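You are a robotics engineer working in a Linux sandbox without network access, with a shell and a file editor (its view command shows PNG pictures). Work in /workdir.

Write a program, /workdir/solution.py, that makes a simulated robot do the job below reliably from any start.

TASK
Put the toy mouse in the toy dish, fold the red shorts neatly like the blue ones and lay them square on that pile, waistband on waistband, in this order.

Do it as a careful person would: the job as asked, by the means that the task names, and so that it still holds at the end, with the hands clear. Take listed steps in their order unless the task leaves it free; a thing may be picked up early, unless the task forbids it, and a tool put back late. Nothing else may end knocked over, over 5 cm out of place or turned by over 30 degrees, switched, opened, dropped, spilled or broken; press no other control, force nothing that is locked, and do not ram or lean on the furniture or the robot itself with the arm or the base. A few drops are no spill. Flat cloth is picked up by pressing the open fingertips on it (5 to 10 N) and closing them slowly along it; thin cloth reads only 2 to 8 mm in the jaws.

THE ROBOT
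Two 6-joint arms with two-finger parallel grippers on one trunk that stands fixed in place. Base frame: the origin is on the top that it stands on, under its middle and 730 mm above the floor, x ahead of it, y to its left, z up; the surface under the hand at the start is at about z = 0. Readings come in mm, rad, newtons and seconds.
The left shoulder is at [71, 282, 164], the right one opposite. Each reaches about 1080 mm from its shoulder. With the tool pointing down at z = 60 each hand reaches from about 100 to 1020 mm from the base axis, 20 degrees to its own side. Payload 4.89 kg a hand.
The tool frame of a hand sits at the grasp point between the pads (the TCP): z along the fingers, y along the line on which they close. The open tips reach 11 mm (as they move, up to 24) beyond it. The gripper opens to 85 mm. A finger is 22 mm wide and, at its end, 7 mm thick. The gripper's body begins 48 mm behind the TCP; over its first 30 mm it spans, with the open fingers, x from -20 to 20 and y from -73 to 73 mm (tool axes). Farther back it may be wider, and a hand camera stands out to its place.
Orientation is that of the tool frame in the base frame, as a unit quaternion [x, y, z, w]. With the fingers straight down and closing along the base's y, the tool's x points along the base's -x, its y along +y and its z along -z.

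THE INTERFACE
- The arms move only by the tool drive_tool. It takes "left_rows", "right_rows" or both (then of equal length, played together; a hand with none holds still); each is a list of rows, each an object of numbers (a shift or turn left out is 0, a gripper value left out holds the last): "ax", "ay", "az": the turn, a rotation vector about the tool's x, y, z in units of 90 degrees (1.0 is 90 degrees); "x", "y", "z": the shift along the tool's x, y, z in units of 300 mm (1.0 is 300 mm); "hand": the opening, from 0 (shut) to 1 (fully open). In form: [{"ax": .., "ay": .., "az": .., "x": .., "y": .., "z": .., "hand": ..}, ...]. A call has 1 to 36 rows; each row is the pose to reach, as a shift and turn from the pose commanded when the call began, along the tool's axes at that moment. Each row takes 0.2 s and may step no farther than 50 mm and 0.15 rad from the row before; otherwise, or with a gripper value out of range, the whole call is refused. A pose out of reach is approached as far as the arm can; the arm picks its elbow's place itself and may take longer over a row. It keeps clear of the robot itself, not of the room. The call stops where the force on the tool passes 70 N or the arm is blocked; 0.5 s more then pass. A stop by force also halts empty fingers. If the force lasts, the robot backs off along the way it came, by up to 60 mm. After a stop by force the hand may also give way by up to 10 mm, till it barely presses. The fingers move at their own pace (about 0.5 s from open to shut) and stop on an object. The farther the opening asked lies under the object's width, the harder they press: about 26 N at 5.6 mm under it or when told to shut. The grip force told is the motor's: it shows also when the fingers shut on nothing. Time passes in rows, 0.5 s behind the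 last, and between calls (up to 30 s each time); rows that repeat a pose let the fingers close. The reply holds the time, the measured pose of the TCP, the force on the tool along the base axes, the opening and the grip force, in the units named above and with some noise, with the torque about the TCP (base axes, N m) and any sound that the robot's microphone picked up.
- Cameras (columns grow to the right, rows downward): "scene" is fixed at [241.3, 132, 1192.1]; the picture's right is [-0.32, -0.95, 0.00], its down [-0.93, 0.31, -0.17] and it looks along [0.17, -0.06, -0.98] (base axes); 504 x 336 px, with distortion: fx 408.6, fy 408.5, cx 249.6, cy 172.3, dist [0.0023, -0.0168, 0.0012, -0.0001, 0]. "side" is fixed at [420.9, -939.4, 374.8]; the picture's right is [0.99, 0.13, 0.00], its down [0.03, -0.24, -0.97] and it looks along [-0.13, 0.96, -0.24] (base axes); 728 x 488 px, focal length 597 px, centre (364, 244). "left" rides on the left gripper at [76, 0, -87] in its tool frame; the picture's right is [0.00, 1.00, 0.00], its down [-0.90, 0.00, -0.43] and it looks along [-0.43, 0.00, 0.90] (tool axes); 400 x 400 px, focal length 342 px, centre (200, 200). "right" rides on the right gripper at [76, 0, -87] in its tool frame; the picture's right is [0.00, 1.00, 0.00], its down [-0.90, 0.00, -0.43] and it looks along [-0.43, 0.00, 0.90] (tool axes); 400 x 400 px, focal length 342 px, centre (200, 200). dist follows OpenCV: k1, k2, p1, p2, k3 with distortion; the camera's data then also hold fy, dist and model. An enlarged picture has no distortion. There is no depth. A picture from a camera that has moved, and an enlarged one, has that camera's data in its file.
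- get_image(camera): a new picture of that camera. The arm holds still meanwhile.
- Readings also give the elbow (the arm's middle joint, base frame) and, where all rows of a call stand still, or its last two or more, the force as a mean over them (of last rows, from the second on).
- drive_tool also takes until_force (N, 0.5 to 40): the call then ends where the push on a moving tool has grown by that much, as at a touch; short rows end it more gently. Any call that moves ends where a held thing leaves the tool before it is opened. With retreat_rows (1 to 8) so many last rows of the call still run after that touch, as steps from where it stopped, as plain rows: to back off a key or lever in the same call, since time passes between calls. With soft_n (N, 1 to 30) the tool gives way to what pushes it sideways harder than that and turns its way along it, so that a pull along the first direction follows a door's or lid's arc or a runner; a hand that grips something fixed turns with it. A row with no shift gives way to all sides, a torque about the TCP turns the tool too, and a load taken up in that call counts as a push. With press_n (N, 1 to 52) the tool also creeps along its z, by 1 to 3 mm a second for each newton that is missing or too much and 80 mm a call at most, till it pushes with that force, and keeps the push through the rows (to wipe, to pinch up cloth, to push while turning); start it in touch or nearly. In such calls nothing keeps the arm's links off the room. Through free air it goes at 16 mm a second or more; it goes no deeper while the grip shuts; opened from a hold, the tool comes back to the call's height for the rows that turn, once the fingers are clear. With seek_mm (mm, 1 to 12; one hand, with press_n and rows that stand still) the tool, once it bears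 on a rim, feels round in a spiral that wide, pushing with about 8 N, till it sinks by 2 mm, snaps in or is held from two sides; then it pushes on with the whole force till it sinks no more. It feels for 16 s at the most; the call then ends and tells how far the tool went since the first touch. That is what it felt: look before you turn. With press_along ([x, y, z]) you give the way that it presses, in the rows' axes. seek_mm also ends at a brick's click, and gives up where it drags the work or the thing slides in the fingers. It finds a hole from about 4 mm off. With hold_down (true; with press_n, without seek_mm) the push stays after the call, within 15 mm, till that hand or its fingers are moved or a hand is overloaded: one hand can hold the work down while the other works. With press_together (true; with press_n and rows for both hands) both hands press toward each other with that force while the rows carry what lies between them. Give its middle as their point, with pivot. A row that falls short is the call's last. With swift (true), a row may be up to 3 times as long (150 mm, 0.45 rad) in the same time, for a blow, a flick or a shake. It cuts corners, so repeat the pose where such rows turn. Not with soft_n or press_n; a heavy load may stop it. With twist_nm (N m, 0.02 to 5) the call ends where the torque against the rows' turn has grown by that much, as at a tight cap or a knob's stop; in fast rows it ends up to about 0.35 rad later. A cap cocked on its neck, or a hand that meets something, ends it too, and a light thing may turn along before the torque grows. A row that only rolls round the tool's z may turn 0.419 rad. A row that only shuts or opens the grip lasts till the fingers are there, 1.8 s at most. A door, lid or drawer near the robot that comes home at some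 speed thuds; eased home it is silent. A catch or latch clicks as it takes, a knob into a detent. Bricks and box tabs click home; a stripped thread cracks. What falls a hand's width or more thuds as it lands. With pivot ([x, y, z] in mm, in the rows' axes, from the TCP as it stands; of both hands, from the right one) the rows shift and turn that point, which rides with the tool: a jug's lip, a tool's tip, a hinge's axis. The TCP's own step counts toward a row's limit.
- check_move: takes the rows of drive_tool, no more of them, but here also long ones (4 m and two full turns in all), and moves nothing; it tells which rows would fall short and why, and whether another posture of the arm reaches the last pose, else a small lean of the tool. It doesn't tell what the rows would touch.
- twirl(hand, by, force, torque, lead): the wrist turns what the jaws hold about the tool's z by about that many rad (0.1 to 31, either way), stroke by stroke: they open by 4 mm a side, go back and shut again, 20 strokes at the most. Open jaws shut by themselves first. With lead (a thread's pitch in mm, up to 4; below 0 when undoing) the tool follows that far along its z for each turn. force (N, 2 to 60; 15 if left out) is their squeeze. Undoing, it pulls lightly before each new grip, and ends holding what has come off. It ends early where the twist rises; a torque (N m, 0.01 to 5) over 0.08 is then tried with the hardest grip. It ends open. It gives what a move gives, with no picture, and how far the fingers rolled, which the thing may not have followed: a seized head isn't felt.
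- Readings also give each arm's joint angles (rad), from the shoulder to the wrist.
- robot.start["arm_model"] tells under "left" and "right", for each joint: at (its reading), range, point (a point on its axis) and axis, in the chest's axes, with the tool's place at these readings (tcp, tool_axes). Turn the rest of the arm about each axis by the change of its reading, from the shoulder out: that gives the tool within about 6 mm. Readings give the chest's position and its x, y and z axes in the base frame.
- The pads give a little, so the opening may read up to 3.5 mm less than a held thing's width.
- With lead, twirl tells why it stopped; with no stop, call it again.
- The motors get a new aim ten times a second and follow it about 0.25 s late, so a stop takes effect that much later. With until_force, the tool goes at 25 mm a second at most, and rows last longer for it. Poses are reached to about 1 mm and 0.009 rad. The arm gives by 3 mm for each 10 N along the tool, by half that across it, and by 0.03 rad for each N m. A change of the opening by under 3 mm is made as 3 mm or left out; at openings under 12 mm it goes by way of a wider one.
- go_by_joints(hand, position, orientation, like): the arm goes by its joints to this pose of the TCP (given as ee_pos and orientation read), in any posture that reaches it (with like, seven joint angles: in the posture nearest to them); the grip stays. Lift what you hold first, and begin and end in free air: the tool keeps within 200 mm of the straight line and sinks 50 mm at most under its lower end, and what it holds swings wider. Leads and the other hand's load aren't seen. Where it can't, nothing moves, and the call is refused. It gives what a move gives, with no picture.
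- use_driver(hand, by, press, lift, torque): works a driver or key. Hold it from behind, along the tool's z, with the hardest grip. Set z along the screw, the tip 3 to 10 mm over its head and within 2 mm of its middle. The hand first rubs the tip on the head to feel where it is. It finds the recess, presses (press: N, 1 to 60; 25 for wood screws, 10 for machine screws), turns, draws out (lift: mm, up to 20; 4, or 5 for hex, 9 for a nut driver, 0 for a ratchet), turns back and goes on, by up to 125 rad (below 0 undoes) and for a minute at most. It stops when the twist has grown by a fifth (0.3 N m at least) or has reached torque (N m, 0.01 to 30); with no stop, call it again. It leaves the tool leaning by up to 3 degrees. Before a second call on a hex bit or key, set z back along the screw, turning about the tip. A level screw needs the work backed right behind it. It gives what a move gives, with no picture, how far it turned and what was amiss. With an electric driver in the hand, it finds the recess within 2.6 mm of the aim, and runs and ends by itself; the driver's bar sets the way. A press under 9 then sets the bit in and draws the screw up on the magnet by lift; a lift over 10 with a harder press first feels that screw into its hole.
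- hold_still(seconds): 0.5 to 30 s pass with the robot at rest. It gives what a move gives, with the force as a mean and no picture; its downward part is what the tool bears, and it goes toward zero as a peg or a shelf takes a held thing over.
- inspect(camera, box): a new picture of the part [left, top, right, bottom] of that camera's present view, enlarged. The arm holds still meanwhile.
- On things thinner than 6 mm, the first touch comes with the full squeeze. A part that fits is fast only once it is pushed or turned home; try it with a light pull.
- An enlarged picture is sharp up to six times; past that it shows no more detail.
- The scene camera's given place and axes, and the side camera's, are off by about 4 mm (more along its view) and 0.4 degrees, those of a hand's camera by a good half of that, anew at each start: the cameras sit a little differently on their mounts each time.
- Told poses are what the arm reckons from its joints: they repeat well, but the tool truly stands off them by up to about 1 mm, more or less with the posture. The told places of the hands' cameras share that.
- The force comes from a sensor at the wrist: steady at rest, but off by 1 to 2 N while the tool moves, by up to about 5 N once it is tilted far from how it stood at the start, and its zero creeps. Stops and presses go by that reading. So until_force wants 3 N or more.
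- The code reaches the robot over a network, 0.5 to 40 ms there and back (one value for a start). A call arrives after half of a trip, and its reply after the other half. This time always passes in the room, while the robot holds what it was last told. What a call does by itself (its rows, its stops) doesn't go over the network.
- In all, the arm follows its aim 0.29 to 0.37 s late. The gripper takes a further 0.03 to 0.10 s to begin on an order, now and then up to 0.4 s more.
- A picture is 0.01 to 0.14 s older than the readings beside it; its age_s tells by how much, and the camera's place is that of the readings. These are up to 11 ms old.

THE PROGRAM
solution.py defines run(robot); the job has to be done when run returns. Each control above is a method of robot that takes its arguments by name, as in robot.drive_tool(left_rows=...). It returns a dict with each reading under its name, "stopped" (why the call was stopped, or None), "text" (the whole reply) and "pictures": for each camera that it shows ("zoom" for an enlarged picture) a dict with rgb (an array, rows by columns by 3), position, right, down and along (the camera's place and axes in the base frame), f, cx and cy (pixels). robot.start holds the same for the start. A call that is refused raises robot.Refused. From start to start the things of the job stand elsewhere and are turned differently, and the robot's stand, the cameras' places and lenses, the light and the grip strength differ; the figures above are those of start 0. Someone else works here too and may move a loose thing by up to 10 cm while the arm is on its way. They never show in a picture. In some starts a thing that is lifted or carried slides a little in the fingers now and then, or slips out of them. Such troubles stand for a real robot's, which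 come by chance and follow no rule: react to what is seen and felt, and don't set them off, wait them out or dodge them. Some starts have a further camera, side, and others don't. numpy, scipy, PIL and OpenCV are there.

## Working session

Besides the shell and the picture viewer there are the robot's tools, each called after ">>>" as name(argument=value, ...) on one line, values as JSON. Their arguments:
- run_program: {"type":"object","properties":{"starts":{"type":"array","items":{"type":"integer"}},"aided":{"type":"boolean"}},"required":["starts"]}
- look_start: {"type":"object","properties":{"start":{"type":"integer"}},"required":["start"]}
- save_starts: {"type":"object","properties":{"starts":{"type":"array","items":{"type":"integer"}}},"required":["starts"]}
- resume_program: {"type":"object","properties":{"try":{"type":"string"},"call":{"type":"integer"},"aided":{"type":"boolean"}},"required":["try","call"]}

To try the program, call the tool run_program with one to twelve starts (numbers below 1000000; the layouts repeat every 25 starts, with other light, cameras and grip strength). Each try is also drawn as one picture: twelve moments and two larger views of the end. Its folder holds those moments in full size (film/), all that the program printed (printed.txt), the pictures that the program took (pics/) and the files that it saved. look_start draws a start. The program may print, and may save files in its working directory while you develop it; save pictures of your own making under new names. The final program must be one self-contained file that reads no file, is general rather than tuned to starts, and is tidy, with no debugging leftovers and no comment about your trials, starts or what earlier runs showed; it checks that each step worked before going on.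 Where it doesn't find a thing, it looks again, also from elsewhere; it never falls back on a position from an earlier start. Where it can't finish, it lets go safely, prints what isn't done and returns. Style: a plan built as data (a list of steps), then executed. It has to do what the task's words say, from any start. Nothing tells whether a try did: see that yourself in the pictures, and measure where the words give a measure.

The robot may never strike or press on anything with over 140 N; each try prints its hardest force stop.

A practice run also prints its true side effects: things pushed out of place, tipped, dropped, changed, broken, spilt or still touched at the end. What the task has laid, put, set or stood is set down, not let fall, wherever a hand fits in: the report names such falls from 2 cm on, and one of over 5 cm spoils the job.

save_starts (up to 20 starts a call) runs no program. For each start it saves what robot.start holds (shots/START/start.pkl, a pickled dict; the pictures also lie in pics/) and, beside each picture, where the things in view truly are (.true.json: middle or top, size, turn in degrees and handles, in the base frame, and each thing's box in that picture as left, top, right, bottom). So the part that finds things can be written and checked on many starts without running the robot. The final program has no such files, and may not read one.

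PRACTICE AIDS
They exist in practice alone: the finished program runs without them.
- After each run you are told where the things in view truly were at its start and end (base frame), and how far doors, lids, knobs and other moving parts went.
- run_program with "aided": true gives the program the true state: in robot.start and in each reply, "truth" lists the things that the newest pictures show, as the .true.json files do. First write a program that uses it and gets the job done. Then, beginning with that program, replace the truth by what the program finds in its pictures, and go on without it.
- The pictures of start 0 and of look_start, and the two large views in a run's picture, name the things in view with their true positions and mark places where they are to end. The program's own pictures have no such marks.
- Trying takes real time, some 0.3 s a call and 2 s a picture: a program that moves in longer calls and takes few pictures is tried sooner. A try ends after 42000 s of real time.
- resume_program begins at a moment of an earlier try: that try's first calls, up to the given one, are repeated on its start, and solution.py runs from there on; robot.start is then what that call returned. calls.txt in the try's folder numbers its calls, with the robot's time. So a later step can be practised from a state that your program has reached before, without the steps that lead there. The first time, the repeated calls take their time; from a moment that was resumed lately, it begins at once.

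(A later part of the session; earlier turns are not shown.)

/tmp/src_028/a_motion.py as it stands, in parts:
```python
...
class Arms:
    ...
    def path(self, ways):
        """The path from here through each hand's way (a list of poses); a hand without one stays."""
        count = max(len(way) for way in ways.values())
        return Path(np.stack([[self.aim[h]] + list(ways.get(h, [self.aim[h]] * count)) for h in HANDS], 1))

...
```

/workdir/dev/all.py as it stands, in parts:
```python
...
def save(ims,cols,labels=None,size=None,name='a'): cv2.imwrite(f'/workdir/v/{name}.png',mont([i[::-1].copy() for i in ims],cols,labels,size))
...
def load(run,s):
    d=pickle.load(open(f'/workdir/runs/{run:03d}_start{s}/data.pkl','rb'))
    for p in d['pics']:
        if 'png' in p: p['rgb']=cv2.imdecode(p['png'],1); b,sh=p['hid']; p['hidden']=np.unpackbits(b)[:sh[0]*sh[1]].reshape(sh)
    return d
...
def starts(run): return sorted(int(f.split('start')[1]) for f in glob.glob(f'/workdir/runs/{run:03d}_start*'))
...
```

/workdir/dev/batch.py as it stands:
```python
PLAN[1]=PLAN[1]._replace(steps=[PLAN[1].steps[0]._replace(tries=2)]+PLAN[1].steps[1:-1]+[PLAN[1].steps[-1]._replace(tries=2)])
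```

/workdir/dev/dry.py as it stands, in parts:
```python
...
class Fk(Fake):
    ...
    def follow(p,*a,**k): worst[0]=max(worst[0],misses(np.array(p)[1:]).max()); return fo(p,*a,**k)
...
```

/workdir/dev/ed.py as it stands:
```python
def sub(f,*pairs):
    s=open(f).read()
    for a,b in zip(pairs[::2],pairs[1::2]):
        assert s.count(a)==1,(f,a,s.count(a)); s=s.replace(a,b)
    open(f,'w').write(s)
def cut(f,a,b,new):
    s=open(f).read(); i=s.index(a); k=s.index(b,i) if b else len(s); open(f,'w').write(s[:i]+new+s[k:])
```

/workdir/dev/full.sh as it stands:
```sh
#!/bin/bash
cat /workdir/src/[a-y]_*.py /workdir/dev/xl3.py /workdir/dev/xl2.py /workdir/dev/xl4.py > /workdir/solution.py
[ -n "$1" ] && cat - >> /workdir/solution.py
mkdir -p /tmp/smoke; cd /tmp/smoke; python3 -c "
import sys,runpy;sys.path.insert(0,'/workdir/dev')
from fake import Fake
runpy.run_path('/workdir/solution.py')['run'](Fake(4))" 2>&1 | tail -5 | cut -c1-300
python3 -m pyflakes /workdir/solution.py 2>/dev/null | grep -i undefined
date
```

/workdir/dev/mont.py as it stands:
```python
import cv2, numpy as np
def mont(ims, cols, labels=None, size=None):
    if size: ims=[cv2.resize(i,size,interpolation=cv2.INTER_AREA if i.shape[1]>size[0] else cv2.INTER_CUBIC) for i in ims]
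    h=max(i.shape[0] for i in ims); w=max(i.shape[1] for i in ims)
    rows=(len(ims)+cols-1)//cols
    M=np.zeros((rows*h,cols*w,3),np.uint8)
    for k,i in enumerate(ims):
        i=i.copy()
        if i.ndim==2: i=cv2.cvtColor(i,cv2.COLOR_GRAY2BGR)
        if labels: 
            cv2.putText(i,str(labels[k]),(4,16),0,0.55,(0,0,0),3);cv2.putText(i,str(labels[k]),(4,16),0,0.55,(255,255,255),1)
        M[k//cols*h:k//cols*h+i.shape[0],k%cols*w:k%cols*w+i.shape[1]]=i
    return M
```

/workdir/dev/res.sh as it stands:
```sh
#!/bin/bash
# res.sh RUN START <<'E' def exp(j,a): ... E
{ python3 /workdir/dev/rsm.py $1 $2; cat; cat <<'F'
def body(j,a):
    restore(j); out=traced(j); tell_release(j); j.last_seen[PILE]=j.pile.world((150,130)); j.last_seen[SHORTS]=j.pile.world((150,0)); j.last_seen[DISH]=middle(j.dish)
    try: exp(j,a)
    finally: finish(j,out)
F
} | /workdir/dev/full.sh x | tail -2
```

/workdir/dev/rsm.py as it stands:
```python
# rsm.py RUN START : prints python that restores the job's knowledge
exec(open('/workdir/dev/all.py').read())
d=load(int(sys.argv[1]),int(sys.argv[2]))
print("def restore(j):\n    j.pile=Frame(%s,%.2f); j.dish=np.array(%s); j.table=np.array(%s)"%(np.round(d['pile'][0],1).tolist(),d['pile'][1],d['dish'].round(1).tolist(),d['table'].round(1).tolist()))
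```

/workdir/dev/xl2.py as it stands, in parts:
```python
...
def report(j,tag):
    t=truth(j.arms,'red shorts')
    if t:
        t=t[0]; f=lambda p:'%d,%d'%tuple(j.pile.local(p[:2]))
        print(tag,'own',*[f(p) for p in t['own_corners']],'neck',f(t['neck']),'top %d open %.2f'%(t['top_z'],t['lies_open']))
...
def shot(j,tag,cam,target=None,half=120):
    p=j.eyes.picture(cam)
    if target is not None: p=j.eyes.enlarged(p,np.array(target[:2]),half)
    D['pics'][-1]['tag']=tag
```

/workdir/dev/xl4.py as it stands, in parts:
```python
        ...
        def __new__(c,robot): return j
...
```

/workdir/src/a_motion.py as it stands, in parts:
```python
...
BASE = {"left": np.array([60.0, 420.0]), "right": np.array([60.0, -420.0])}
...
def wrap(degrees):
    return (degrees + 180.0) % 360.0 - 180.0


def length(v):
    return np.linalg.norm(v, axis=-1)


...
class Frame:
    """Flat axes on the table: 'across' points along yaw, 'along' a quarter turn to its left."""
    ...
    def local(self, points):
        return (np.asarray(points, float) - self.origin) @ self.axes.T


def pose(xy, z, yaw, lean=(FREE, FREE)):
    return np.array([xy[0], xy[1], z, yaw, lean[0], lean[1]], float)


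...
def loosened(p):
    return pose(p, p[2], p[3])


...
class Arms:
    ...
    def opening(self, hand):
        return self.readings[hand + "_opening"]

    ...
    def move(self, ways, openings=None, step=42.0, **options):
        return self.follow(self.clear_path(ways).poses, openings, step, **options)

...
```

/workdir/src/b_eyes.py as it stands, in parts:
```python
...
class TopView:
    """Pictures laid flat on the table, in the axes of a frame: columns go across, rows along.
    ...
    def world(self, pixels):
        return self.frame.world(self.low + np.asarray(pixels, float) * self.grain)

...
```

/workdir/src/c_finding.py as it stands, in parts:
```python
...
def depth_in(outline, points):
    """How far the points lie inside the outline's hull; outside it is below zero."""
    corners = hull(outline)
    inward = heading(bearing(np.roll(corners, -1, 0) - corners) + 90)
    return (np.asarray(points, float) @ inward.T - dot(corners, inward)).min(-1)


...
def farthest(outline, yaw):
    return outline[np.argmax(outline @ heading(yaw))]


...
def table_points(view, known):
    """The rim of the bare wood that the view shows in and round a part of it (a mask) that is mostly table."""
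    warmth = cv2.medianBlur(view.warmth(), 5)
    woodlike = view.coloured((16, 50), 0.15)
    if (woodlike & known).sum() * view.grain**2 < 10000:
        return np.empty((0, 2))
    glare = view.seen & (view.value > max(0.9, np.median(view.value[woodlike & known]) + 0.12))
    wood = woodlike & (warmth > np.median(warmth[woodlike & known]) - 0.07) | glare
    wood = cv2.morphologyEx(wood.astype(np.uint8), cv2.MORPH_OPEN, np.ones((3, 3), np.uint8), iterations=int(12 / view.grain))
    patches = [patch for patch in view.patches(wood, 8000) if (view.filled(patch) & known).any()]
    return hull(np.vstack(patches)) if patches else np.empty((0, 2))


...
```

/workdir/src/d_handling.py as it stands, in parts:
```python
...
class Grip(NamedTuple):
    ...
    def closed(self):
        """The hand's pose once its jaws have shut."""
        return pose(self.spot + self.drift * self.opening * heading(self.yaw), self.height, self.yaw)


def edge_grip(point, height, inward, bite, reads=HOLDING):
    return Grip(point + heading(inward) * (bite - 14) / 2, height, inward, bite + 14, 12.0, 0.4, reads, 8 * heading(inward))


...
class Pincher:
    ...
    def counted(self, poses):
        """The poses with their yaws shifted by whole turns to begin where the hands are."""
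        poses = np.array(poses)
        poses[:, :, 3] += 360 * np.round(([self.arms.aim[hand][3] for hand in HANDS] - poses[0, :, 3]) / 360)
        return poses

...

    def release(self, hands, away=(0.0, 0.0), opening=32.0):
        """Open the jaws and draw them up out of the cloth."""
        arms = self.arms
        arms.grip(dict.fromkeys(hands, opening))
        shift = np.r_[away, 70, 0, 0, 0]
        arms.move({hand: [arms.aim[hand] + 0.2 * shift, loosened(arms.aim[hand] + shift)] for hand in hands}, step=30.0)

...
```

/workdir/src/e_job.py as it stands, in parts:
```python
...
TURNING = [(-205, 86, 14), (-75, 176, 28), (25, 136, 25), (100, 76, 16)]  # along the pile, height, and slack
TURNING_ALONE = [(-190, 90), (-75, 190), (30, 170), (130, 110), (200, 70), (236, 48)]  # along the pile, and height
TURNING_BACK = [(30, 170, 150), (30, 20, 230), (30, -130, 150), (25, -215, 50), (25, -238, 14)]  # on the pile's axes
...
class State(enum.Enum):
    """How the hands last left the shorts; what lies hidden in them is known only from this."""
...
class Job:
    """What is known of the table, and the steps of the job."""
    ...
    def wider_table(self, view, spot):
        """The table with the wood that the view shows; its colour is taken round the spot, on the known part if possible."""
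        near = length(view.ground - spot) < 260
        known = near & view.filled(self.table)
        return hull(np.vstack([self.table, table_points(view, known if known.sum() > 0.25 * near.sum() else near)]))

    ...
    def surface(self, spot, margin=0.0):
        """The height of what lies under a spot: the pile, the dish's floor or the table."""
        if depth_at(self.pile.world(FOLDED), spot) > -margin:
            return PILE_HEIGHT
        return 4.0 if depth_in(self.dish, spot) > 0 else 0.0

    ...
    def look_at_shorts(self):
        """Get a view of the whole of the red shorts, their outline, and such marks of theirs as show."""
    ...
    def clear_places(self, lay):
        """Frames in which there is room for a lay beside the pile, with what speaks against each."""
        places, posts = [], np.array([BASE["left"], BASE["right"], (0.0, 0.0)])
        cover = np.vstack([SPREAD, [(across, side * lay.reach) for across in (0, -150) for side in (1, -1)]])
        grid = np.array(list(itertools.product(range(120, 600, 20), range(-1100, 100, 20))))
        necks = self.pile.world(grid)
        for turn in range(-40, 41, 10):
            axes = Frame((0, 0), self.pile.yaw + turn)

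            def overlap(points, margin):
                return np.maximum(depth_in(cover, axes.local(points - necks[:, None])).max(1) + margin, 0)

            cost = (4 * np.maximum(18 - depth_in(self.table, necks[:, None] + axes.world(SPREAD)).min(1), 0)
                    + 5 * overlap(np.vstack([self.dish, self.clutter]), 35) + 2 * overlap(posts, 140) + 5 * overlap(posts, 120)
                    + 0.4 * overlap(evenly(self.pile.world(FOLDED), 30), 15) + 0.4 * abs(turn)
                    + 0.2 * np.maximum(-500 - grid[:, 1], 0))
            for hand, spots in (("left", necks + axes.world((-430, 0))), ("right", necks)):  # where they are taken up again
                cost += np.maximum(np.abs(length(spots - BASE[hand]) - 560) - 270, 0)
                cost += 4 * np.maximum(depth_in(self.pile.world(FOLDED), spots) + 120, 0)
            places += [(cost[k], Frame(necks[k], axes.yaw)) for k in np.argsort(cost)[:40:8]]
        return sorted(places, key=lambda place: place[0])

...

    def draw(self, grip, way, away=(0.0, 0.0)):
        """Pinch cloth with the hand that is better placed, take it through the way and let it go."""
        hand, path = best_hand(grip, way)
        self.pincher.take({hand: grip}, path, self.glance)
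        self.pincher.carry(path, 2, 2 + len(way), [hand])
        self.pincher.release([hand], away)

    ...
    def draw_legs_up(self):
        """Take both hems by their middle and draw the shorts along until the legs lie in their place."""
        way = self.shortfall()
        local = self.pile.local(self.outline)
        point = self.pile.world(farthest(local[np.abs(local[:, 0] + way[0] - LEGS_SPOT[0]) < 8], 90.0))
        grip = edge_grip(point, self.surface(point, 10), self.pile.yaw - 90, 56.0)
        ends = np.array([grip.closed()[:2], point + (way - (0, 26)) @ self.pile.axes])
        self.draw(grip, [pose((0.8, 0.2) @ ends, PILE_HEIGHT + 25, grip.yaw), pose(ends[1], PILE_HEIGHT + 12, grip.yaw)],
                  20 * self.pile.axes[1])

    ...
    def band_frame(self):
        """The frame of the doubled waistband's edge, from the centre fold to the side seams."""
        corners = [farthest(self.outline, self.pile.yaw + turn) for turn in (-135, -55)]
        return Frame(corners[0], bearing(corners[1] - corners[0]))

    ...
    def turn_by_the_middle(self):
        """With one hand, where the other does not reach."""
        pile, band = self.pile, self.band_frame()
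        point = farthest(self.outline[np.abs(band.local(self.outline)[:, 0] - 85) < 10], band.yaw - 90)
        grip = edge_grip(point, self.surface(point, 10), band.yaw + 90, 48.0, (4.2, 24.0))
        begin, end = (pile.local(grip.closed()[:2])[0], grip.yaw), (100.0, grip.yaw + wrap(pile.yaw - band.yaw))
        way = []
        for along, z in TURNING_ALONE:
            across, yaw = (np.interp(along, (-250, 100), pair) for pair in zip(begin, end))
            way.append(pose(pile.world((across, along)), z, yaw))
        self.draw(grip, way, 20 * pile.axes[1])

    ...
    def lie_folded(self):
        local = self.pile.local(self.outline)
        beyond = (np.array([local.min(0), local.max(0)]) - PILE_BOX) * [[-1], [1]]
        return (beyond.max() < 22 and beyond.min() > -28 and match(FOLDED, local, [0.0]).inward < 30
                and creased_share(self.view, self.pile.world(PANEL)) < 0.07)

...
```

View /workdir/v/a.png

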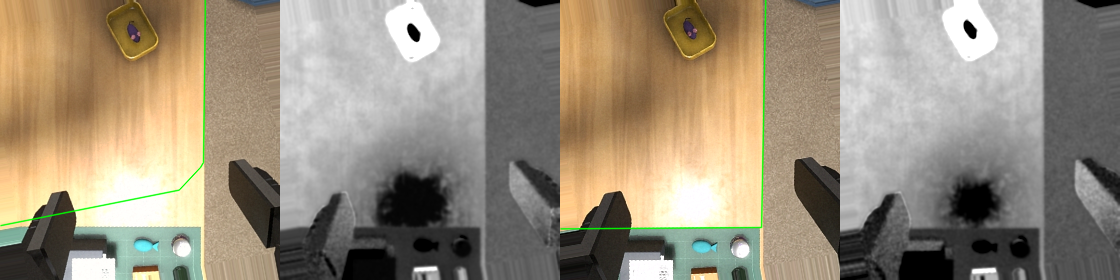

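```bash
cd /workdir && python3 - <<'E'
import sys; sys.path.insert(0,'dev')
from ed import *
sub('src/c_finding.py','max(0.9, np.median(view.value[woodlike & known]) + 0.12)','np.clip(np.median(view.value[woodlike & known]) + 0.12, 0.9, 0.97)')
sub('src/e_job.py','''                cost += np.maximum(np.abs(length(spots - BASE[hand]) - 560) - 270, 0)
''','''                cost += np.interp(length(spots - BASE[hand]), (0, 290, 830, 950, 1950), (290, 0, 0, 120, 4000))
''')
E
python3 /tmp/t.py | cut -c1-120; cat > /tmp/t3.py <<'E'
exec(open('/workdir/dev/all.py').read())
for run in (57,63,64):
  for s in starts(run):
    d=load(run,s); j=Job.__new__(Job); j.table=d['table']; worst=0
    for p in [p for p in d['pics'] if p['by'][0]=='look'][:9]:
        spot=(p['position']-p['along']*p['position'][2]/p['along'][2])[:2]
        t=j.wider_table(TopView([p],Frame(spot,0),420,6.0,3.0),spot); worst=max(worst,-depth_in(j.table,t).min())
    print(s,round(worst),end=' | ')
E
python3 /tmp/t3.py; grep -n "STEP\|grip<look" runs/064_start221/log.txt | cut -c1-50 | grep -B4 "STEP turn_waist$"; ls runs/064_start221/pics | grep side | head -2
dev/res.sh 64 221 <<'E'
def exp(j,a):
    j.state=State.HALVED; j.pile_before=j.pile
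    j.look_at_shorts()
    def carry(path,first,last,held,**k):
        for n in range(first,last):
            a.follow(j.pincher.counted(path.poses[path.marks[n]:path.marks[n+1]+1]))
            shot(j,'k%d %.1f'%(n,a.opening('left')),'scene',a.aim['left'],260)
    j.pincher.carry=carry
    j.turn_by_the_middle(); j.look_at_shorts(); print(j.lie_folded()); report(j,'2')
E
```

```text
246 [(209, -227, 1), (298, -219, 1), (321, -187, 2), (329, -161, 1), (341, -247, 1), (348, -268, 1), (352, -159, 1), (36
221 [(207, -231, 1), (303, -224, 1), (322, -191, 2), (326, -165, 1), (330, -232, 2), (338, -271, 1), (347, -182, 1), (36
171 [(230, -232, 1), (317, -224, 1), (332, -171, 1), (341, -166, 1), (349, -273, 1), (364, -164, 1), (366, -210, 1), (38
146 [(252, -225, 1), (337, -184, 2), (348, -178, 2), (356, -140, 1), (384, -203, 1), (404, -118, 2), (410, -246, 2), (41
130 199 | 131 0 | 132 9 | 134 29 | 135 17 | 139 18 | 142 90 | 145 19 | 146 133 | 147 24 | 148 16 | 149 185 | 72 71 | 130 1 | 146 0 | 171 4 | 208 96 | 211 46 | 216 15 | 223 4 | 224 17 | 253 3 | 268 18 | 279 21 | 200 73 | 201 14 | 202 18 | 212 74 | 213 12 | 216 15 | 219 59 | 221 2 | 227 11 | 241 11 | 246 39 | 266 15 | 184:146 t294.6(1755) grip<look<seek  | l [441, 624
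188:149 t298.3(1761) grip<look<seek  | l [439, 790
192:152 t302.0(1768) grip<look<judge  | l [429, 56
196:155 t305.9(1774) grip<look<judge  | l [303, 96
199:STEP turn_waist
000_side.json
000_side.png
real 2 s
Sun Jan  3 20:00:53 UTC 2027
```

>>> resume_program(try="064_start221", call=146, aided=true)

```text
start 221: the program ran to its end; ended at 349 s after 50 calls; force stops 0; side effects: none; picture: runs/065_start221/film.png
truly, at the start (base frame, mm): toy mouse middle [503.0, 955.0, 45.0], turned 127.0 degrees; toy dish top [512.0, 166.0, 4.0], turned 119.0 degrees; red shorts middle [368.0, 549.0, 34.0], its own corners (two of the hem, then the upper outer ends) [[414.0, 542.0, 1.0], [395.0, 670.0, 1.0], [292.0, 661.0, 5.0], [276.0, 512.0, 2.0]], the middle of its top edge [342.0, 623.0, 1.0], 18% lying open; folded blue shorts middle [462.0, 954.0, 24.0], turned 3.0 degrees; folded blue shorts middle [475.0, 936.0, 8.0], turned 0.0 degrees; toy dish middle [512.0, 166.0, 15.0], turned 119.0 degrees
truly, at the end (base frame, mm): toy mouse middle [510.0, 170.0, 17.0], turned -61.0 degrees; toy dish top [512.0, 166.0, 4.0], turned 119.0 degrees; red shorts middle [442.0, 934.0, 45.0], its own corners (two of the hem, then the upper outer ends) [[560.0, 1017.0, 34.0], [593.0, 1010.0, 38.0], [506.0, 1089.0, 37.0], [401.0, 992.0, 60.0]], the middle of its top edge [320.0, 1073.0, 51.0], 29% lying open; label feeder middle [384.0, -510.0, 40.0], turned 90.0 degrees; treat box middle [552.0, -555.0, 18.0], turned 93.0 degrees; toy fish middle [553.0, -465.0, 13.0], turned 175.0 degrees; catnip tin middle [655.0, -555.0, 20.0], turned 90.0 degrees
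False
2 own 263,204 296,196 213,279 103,187 neck 26,272 top 83 open 0.29
(l4.1) (l4.3)
L21 r 8..308 w -1..281 t349
real 2876 s
```

```bash
cd /workdir; R=$(ls runs | tail -1 | cut -c1-3); TAGS=1 PX=330 python3 dev/last.py 4 $R:221
```

```text
(no output)
```

View /workdir/v/a.png

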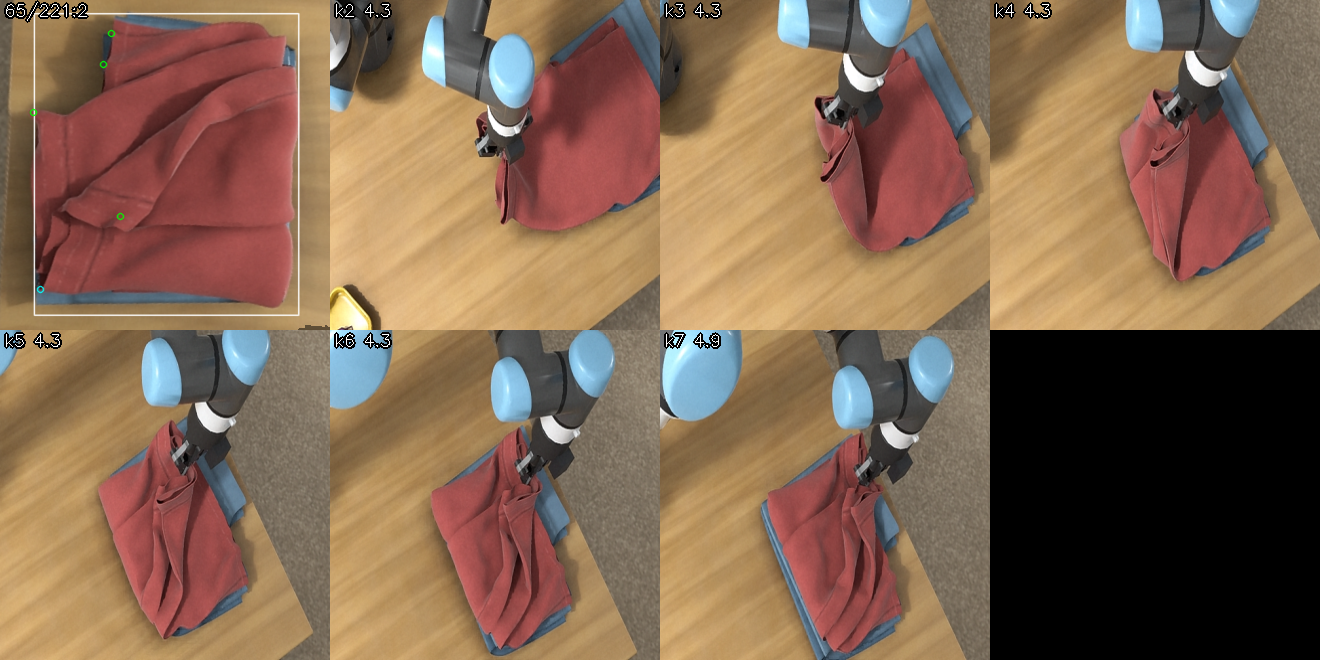

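```bash
cd /workdir && cat > dev/one.sh <<'F'
#!/bin/bash
# one.sh RUN START AT "COURSE" [STEP]
/workdir/dev/res.sh $1 $2 <<E
def exp(j,a):
    j.state=State.HALVED; j.pile_before=j.pile
    j.look_at_shorts()
    def carry(path,first,last,held,**k):
        for n in range(first,last,2):
            a.follow(j.pincher.counted(path.poses[path.marks[n]:path.marks[min(n+2,last)]+1]),step=${5:-42})
            shot(j,'k%d %.1f'%(n,a.opening('left')),'scene',a.aim['left'],260)
    if ${6:-1}: j.pincher.carry=carry
    pile, band = j.pile, j.band_frame()
    point = farthest(j.outline[np.abs(band.local(j.outline)[:, 0] - $3) < 10], band.yaw - 90)
    grip = edge_grip(point, j.surface(point, 10), band.yaw + 90, 48.0, (3.6, 24.0))
    begin, end = (pile.local(grip.closed()[:2])[0], grip.yaw), ($3+15.0, grip.yaw + wrap(pile.yaw - band.yaw))
    way = []
    for along, z, turn in $4:
        across, yaw = (np.interp(along, (-250, 100), pair) for pair in zip(begin, end))
        way.append(pose(pile.world((across, along)), z, yaw+turn))
    j.draw(grip, way, 20 * pile.axes[1])
    j.look_at_shorts(); print(j.lie_folded(),band.local(point)); report(j,'2')
E
F
chmod +x dev/one.sh; dev/one.sh 64 221 125 "[(-190,90,0),(-75,190,0),(30,170,0),(130,110,0),(200,70,0),(236,48,0)]"
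```

```text
real 4 s
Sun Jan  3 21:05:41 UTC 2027
```

>>> resume_program(try="064_start221", call=146, aided=true)

```text
start 221: the program ran to its end; ended at 328 s after 29 calls; force stops 0; side effects: none; picture: runs/066_start221/film.png
truly, at the start (base frame, mm): toy mouse middle [503.0, 955.0, 45.0], turned 127.0 degrees; toy dish top [512.0, 166.0, 4.0], turned 119.0 degrees; red shorts middle [368.0, 549.0, 34.0], its own corners (two of the hem, then the upper outer ends) [[414.0, 542.0, 1.0], [395.0, 670.0, 1.0], [292.0, 661.0, 5.0], [276.0, 512.0, 2.0]], the middle of its top edge [342.0, 623.0, 1.0], 18% lying open; folded blue shorts middle [462.0, 954.0, 24.0], turned 3.0 degrees; folded blue shorts middle [475.0, 936.0, 8.0], turned 0.0 degrees; toy dish middle [512.0, 166.0, 15.0], turned 119.0 degrees
truly, at the end (base frame, mm): toy mouse middle [510.0, 170.0, 17.0], turned -61.0 degrees; toy dish top [512.0, 166.0, 4.0], turned 119.0 degrees; red shorts middle [453.0, 927.0, 46.0], its own corners (two of the hem, then the upper outer ends) [[559.0, 1026.0, 34.0], [595.0, 1021.0, 38.0], [512.0, 1079.0, 39.0], [464.0, 983.0, 86.0]], the middle of its top edge [448.0, 996.0, 91.0], 27% lying open; label feeder middle [384.0, -510.0, 40.0], turned 90.0 degrees; treat box middle [552.0, -555.0, 18.0], turned 93.0 degrees; toy fish middle [553.0, -465.0, 13.0], turned 175.0 degrees; catnip tin middle [655.0, -555.0, 20.0], turned 90.0 degrees
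False [115.2  -4.2]
2 own 255,212 291,205 211,267 158,174 neck 143,188 top 94 open 0.27
(l4.9)
L21 r 1..304 w -9..275 t328
real 256 s
```

```bash
cd /workdir; R=$(ls runs | tail -1 | cut -c1-3); TAGS=1 PX=300 python3 dev/last.py 4 $R:221
```

```text
(no output)
```

View /workdir/v/a.png

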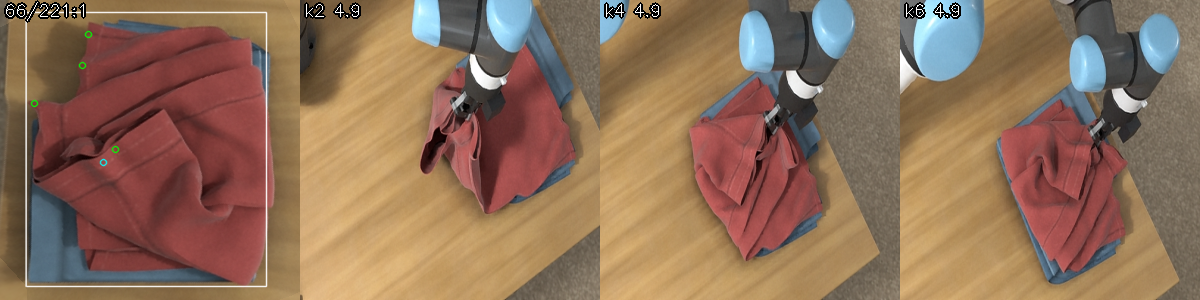

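```bash
cd /workdir && sed -i 's/- $3) < 10/- $3) < 3/' dev/one.sh; dev/one.sh 64 221 95 "[(-215,65,0),(-150,90,0),(-60,105,0),(30,115,0),(130,100,0),(200,70,0),(236,48,0)]"
```

```text
real 3 s
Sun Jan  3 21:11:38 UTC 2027
```

>>> resume_program(try="064_start221", call=146, aided=true)

```text
start 221: the program ran to its end; ended at 330 s after 32 calls; force stops 0; side effects: none; picture: runs/067_start221/film.png
truly, at the start (base frame, mm): toy mouse middle [503.0, 955.0, 45.0], turned 127.0 degrees; toy dish top [512.0, 166.0, 4.0], turned 119.0 degrees; red shorts middle [368.0, 549.0, 34.0], its own corners (two of the hem, then the upper outer ends) [[414.0, 542.0, 1.0], [395.0, 670.0, 1.0], [292.0, 661.0, 5.0], [276.0, 512.0, 2.0]], the middle of its top edge [342.0, 623.0, 1.0], 18% lying open; folded blue shorts middle [462.0, 954.0, 24.0], turned 3.0 degrees; folded blue shorts middle [475.0, 936.0, 8.0], turned 0.0 degrees; toy dish middle [512.0, 166.0, 15.0], turned 119.0 degrees
truly, at the end (base frame, mm): toy mouse middle [510.0, 170.0, 17.0], turned -61.0 degrees; toy dish top [512.0, 166.0, 4.0], turned 119.0 degrees; red shorts middle [448.0, 924.0, 46.0], its own corners (two of the hem, then the upper outer ends) [[561.0, 1018.0, 34.0], [596.0, 1014.0, 38.0], [504.0, 1080.0, 39.0], [407.0, 957.0, 54.0]], the middle of its top edge [407.0, 1037.0, 84.0], 28% lying open; label feeder middle [384.0, -510.0, 40.0], turned 90.0 degrees; treat box middle [552.0, -555.0, 18.0], turned 93.0 degrees; toy fish middle [553.0, -465.0, 13.0], turned 175.0 degrees; catnip tin middle [655.0, -555.0, 20.0], turned 90.0 degrees
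False [92.7 -6.7]
2 own 264,205 299,200 210,270 108,152 neck 111,232 top 91 open 0.28
(l4.1)
L21 r 8..312 w -14..274 t330
real 262 s
```

```bash
cd /workdir; R=$(ls runs | tail -1 | cut -c1-3); TAGS=1 PX=280 python3 dev/last.py 5 $R:221
```

```text
(no output)
```

View /workdir/v/a.png

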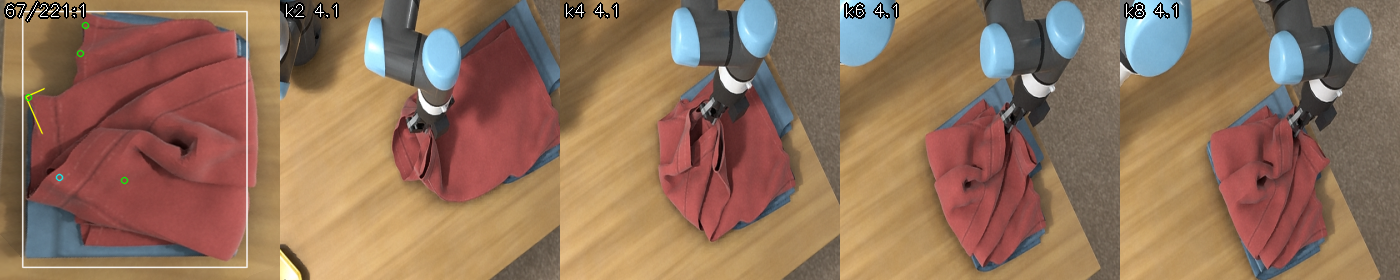

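```bash
cd /workdir && grep "pinch<\|approach" runs/067_start221/log.txt | cut -c1-110; awk '/STEP turn_waist/{f=1} f' runs/063_start146/log.txt | grep "pinch<\|approach" | head -6 | cut -c1-110; cat > /tmp/g.py <<'E'
exec(open('/workdir/dev/all.py').read())
ims=[]
for run,s in ((67,221),(63,146)):
    d=load(run,s); p=[p for p in d['pics'] if 'glance' in p['by']][-1]
    ims.append(p['rgb'][::-1,:,::-1])
save(ims,2)
E
python3 /tmp/g.py
```

```text
8 t307.6(22) approach<take<draw  | l [432, 561, 45, 88, 0, 9] F[0.4 0.  0.1] o62.1 | r [433, -635, 360, 45, 0,
9 t310.0(28) approach<take<draw  | l [432, 562, 5, 88, 0, 10] F[ 0.8 -0.1  0.2] o62.1 | r [433, -635, 360, 45,
11 t311.1(36) pinch<pinched<take  | l [432, 562, 1, 88, 0, 10] F[0.6 0.2 0.7] o62.1 | r [433, -635, 360, 45, 0
12 t312.2(45) pinch<pinched<take  | l [432, 562, -1, 87, 0, 9] F[-3.2 -3.  10.8] o62.9 | r [433, -635, 360, 45
13 t314.4(70) pinch<pinched<take  | l [433, 579, 4, 88, 0, 10] F[ 0.  -2.8  9.3] o15.7 | r [433, -635, 360, 45
14 t316.6(100) pinch<pinched<take  | l [433, 587, 26, 88, 0, 10] F[ 0.5  0.  -0.9] o4.1 | r [433, -635, 360, 4
183 t346.5(2021) approach<take<draw  | l [453, 582, 45, -82, -1, 9] F[0.4 0.9 2.1] o62.4 | r [434, -634, 359, 
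184 t348.8(2027) approach<take<draw  | l [453, 583, 5, -82, -1, 10] F[0.5 1.5 1.3] o62.4 | r [434, -634, 359, 
186 t349.9(2034) pinch<pinched<take  | l [453, 583, 3, -82, -1, 10] F[-0.4  0.8  1.5] o62.4 | r [434, -634, 35
187 t350.9(2042) pinch<pinched<take  | l [453, 583, 1, -82, -1, 10] F[-0.1  0.8  1.7] o62.4 | r [434, -634, 35
188 t352.0(2051) pinch<pinched<take  | l [453, 583, 0, -82, -1, 10] F[-0.7  0.4  6.3] o62.7 | r [434, -634, 35
189 t354.1(2075) pinch<pinched<take  | l [451, 600, 4, -82, -1, 10] F[ 0.8 -2.   7.7] o13.6 | r [434, -634, 35
```

View /workdir/v/a.png

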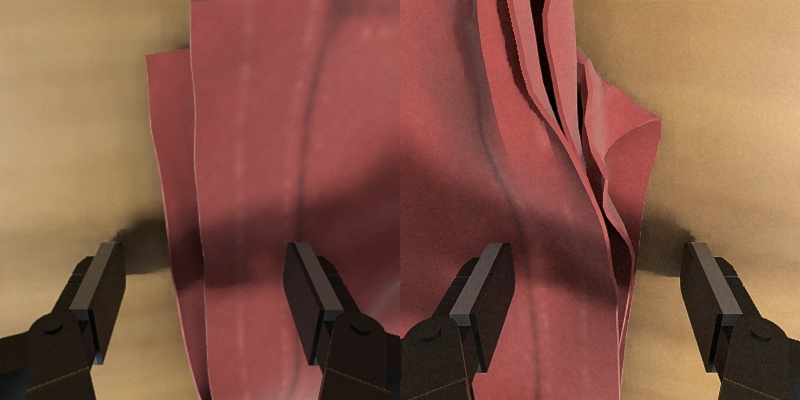

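```bash
cd /workdir && sed -i 's/48.0, (3.6, 24.0))$/${BITE:-48.0}, (3.6, 24.0))._replace(${MOD})/' dev/one.sh; export C="[(-190,90,0),(-75,190,0),(30,170,0),(130,110,0),(200,70,0),(236,48,0)]"; MOD="slant=3.0,drift=0.5" dev/one.sh 64 221 92 "$C"
```

```text
real 3 s
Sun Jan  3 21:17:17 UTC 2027
```

>>> resume_program(try="064_start221", call=146, aided=true)

```text
start 221: the program ran to its end; ended at 331 s after 32 calls; force stops 0; side effects: none; picture: runs/068_start221/film.png
truly, at the start (base frame, mm): toy mouse middle [503.0, 955.0, 45.0], turned 127.0 degrees; toy dish top [512.0, 166.0, 4.0], turned 119.0 degrees; red shorts middle [368.0, 549.0, 34.0], its own corners (two of the hem, then the upper outer ends) [[414.0, 542.0, 1.0], [395.0, 670.0, 1.0], [292.0, 661.0, 5.0], [276.0, 512.0, 2.0]], the middle of its top edge [342.0, 623.0, 1.0], 18% lying open; folded blue shorts middle [462.0, 954.0, 24.0], turned 3.0 degrees; folded blue shorts middle [475.0, 936.0, 8.0], turned 0.0 degrees; toy dish middle [512.0, 166.0, 15.0], turned 119.0 degrees
truly, at the end (base frame, mm): toy mouse middle [510.0, 170.0, 17.0], turned -61.0 degrees; toy dish top [512.0, 166.0, 4.0], turned 119.0 degrees; red shorts middle [444.0, 923.0, 46.0], its own corners (two of the hem, then the upper outer ends) [[560.0, 1018.0, 34.0], [595.0, 1011.0, 38.0], [505.0, 1078.0, 37.0], [400.0, 985.0, 57.0]], the middle of its top edge [337.0, 1017.0, 48.0], 29% lying open; label feeder middle [384.0, -510.0, 40.0], turned 90.0 degrees; treat box middle [552.0, -555.0, 18.0], turned 93.0 degrees; toy fish middle [553.0, -465.0, 13.0], turned 175.0 degrees; catnip tin middle [655.0, -555.0, 20.0], turned 90.0 degrees
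False [89.  -7.3]
2 own 263,205 298,197 211,268 102,180 neck 41,215 top 96 open 0.29
(l6.1)
L21 r 2..303 w -20..266 t330
real 282 s
```

```bash
cd /workdir; R=$(ls runs | tail -1 | cut -c1-3); TAGS=1 PX=280 python3 dev/last.py 4 $R:221
```

```text
(no output)
```

View /workdir/v/a.png

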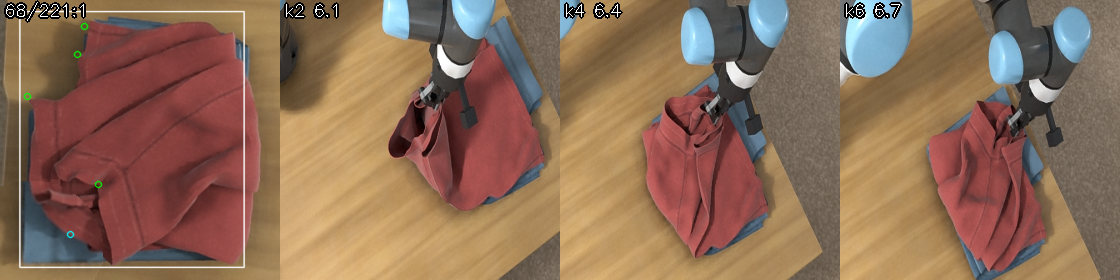

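```bash
cd /workdir && sed -i 's/j.draw(grip, way, 20 \* pile.axes\[1\])/rel=j.pincher.release\n    def release(h,away):\n        a.grip({"left":40.}); a.move({"left":[loosened(a.aim["left"]+np.r_[${WIPE:-1}*pile.axes[1],2,0,0,0])]},step=20.); rel(h,away,40.)\n    j.pincher.release=release\n    j.draw(grip, way, 20 * pile.axes[1])/' dev/one.sh; export C="[(-180,85,0),(-75,175,0),(30,165,0),(125,110,0),(190,70,0),(222,48,0)]"; WIPE=60 BITE=70.0 MOD="slant=3.0,drift=0.3" dev/one.sh 64 221 92 "$C"
```

```text
real 3 s
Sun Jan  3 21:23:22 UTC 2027
```

>>> resume_program(try="064_start221", call=146, aided=true)

```text
start 221: the program ran to its end; ended at 336 s after 34 calls; force stops 0; side effects: none; picture: runs/069_start221/film.png
truly, at the start (base frame, mm): toy mouse middle [503.0, 955.0, 45.0], turned 127.0 degrees; toy dish top [512.0, 166.0, 4.0], turned 119.0 degrees; red shorts middle [368.0, 549.0, 34.0], its own corners (two of the hem, then the upper outer ends) [[414.0, 542.0, 1.0], [395.0, 670.0, 1.0], [292.0, 661.0, 5.0], [276.0, 512.0, 2.0]], the middle of its top edge [342.0, 623.0, 1.0], 18% lying open; folded blue shorts middle [462.0, 954.0, 24.0], turned 3.0 degrees; folded blue shorts middle [475.0, 936.0, 8.0], turned 0.0 degrees; toy dish middle [512.0, 166.0, 15.0], turned 119.0 degrees
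truly, at the end (base frame, mm): toy mouse middle [510.0, 170.0, 17.0], turned -61.0 degrees; toy dish top [512.0, 166.0, 4.0], turned 119.0 degrees; red shorts middle [445.0, 936.0, 44.0], its own corners (two of the hem, then the upper outer ends) [[559.0, 1016.0, 34.0], [597.0, 1009.0, 44.0], [502.0, 1095.0, 36.0], [464.0, 1054.0, 56.0]], the middle of its top edge [316.0, 1073.0, 35.0], 29% lying open; label feeder middle [384.0, -510.0, 40.0], turned 90.0 degrees; treat box middle [552.0, -555.0, 18.0], turned 93.0 degrees; toy fish middle [553.0, -465.0, 13.0], turned 175.0 degrees; catnip tin middle [655.0, -555.0, 20.0], turned 90.0 degrees
True [89.3 -7. ]
2 own 262,204 300,195 209,285 169,246 neck 22,272 top 75 open 0.29
(l6.4)
L21 r 9..308 w -1..286 t336
real 330 s
```

```bash
cd /workdir; R=$(ls runs | tail -1 | cut -c1-3); TAGS=1 PX=280 python3 dev/last.py 4 $R:221
```

```text
(no output)
```

View /workdir/v/a.png

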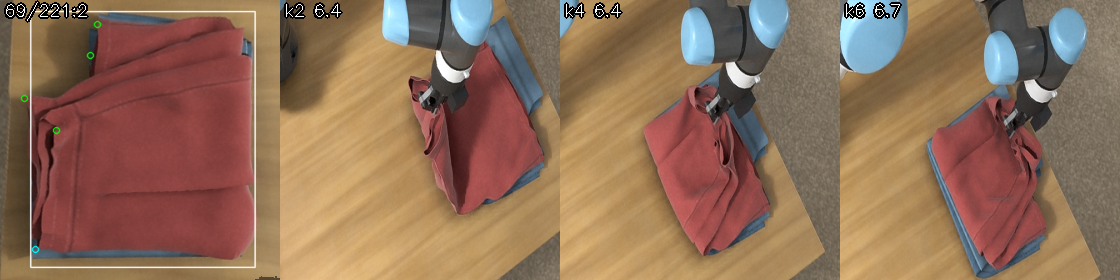

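```bash
cd /workdir && python3 - <<'E'
import sys; sys.path.insert(0,'dev')
from ed import *
sub('src/d_handling.py','''    def release(self, hands, away=(0.0, 0.0), opening=32.0):
        """Open the jaws and draw them up out of the cloth."""
        arms = self.arms
        arms.grip(dict.fromkeys(hands, opening))
''','''    def release(self, hands, away=(0.0, 0.0), opening=32.0, stroke=None):
        """Open the jaws, stroke the pinched pleat flat if asked to, and draw them up out of the cloth."""
        arms = self.arms
        arms.grip(dict.fromkeys(hands, opening))
        if stroke is not None:
            arms.move({hand: [loosened(arms.aim[hand] + np.r_[stroke, 2, 0, 0, 0])] for hand in hands}, step=20.0)
''')
sub('src/e_job.py','''    def draw(self, grip, way, away=(0.0, 0.0)):''','''    def draw(self, grip, way, **letting_go):''',
'self.pincher.release([hand], away)','self.pincher.release([hand], **letting_go)',
'''                  20 * self.pile.axes[1])''','''                  away=20 * self.pile.axes[1])''',
'''        """With one hand, where the other does not reach."""''','''        """With one hand, where the other does not reach; only a wide, level pinch takes all the layers there."""''',
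'[:, 0] - 85) < 10]','[:, 0] - 92) < 4]',
'''band.yaw + 90, 48.0, (4.2, 24.0))''','''band.yaw + 90, 70.0, (5.0, 24.0))._replace(slant=3.0, drift=0.3)''',
'self.draw(grip, way, 20 * pile.axes[1])','self.draw(grip, way, away=20 * pile.axes[1], opening=40.0, stroke=60 * pile.axes[1])',
'[(-190, 90), (-75, 190), (30, 170), (130, 110), (200, 70), (236, 48)]','[(-180, 85), (-75, 175), (30, 165), (125, 110), (186, 70), (218, 48)]')
E
cat > dev/lint.py <<'E'
import ast,re,glob,collections
s=''.join(open(f).read() for f in sorted(glob.glob('/workdir/src/[a-y]_*.py')))
t=ast.parse(s); use=collections.Counter()
for n in ast.walk(t):
    if isinstance(n,ast.Name) and isinstance(n.ctx,ast.Load): use[n.id]+=1
    if isinstance(n,ast.Attribute) and isinstance(n.ctx,ast.Load): use[n.attr]+=1
for n in ast.walk(t):
    nm=n.name if isinstance(n,(ast.FunctionDef,ast.ClassDef)) else n.id if isinstance(n,ast.Name) and isinstance(n.ctx,ast.Store) else n.attr if isinstance(n,ast.Attribute) and isinstance(n.ctx,ast.Store) else (n.asname or n.name) if isinstance(n,ast.alias) else None
    if nm and nm!='_' and not use[nm]: print('unused',nm,n.lineno)
    if isinstance(n,ast.FunctionDef):
        loads={m.id for m in ast.walk(n) if isinstance(m,ast.Name) and isinstance(m.ctx,ast.Load)}
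        for a in [a.arg for a in n.args.args]+[m.id for m in ast.walk(n) if isinstance(m,ast.Name) and isinstance(m.ctx,ast.Store)]:
            if a not in loads and a not in('_','self'): print('unused local',n.name,a)
L=s.split('\n'); print(len(L),'lines; >120:',sum(len(l)>120 for l in L),'>130:',sum(len(l)>130 for l in L))
for i,l in enumerate(L):
    if len(l)>120: print(i+1,len(l),l.strip()[:60])
E
python3 dev/lint.py | head -8; cp -r src bak/src_069; dev/full.sh x < dev/batch.py | tail -1
```

```text
unused __init__ 65
unused __init__ 197
unused __init__ 254
unused __init__ 428
unused __init__ 500
unused DISH_HEIGHT 590
unused __init__ 872
unused __init__ 1111
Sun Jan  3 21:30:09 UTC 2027
```

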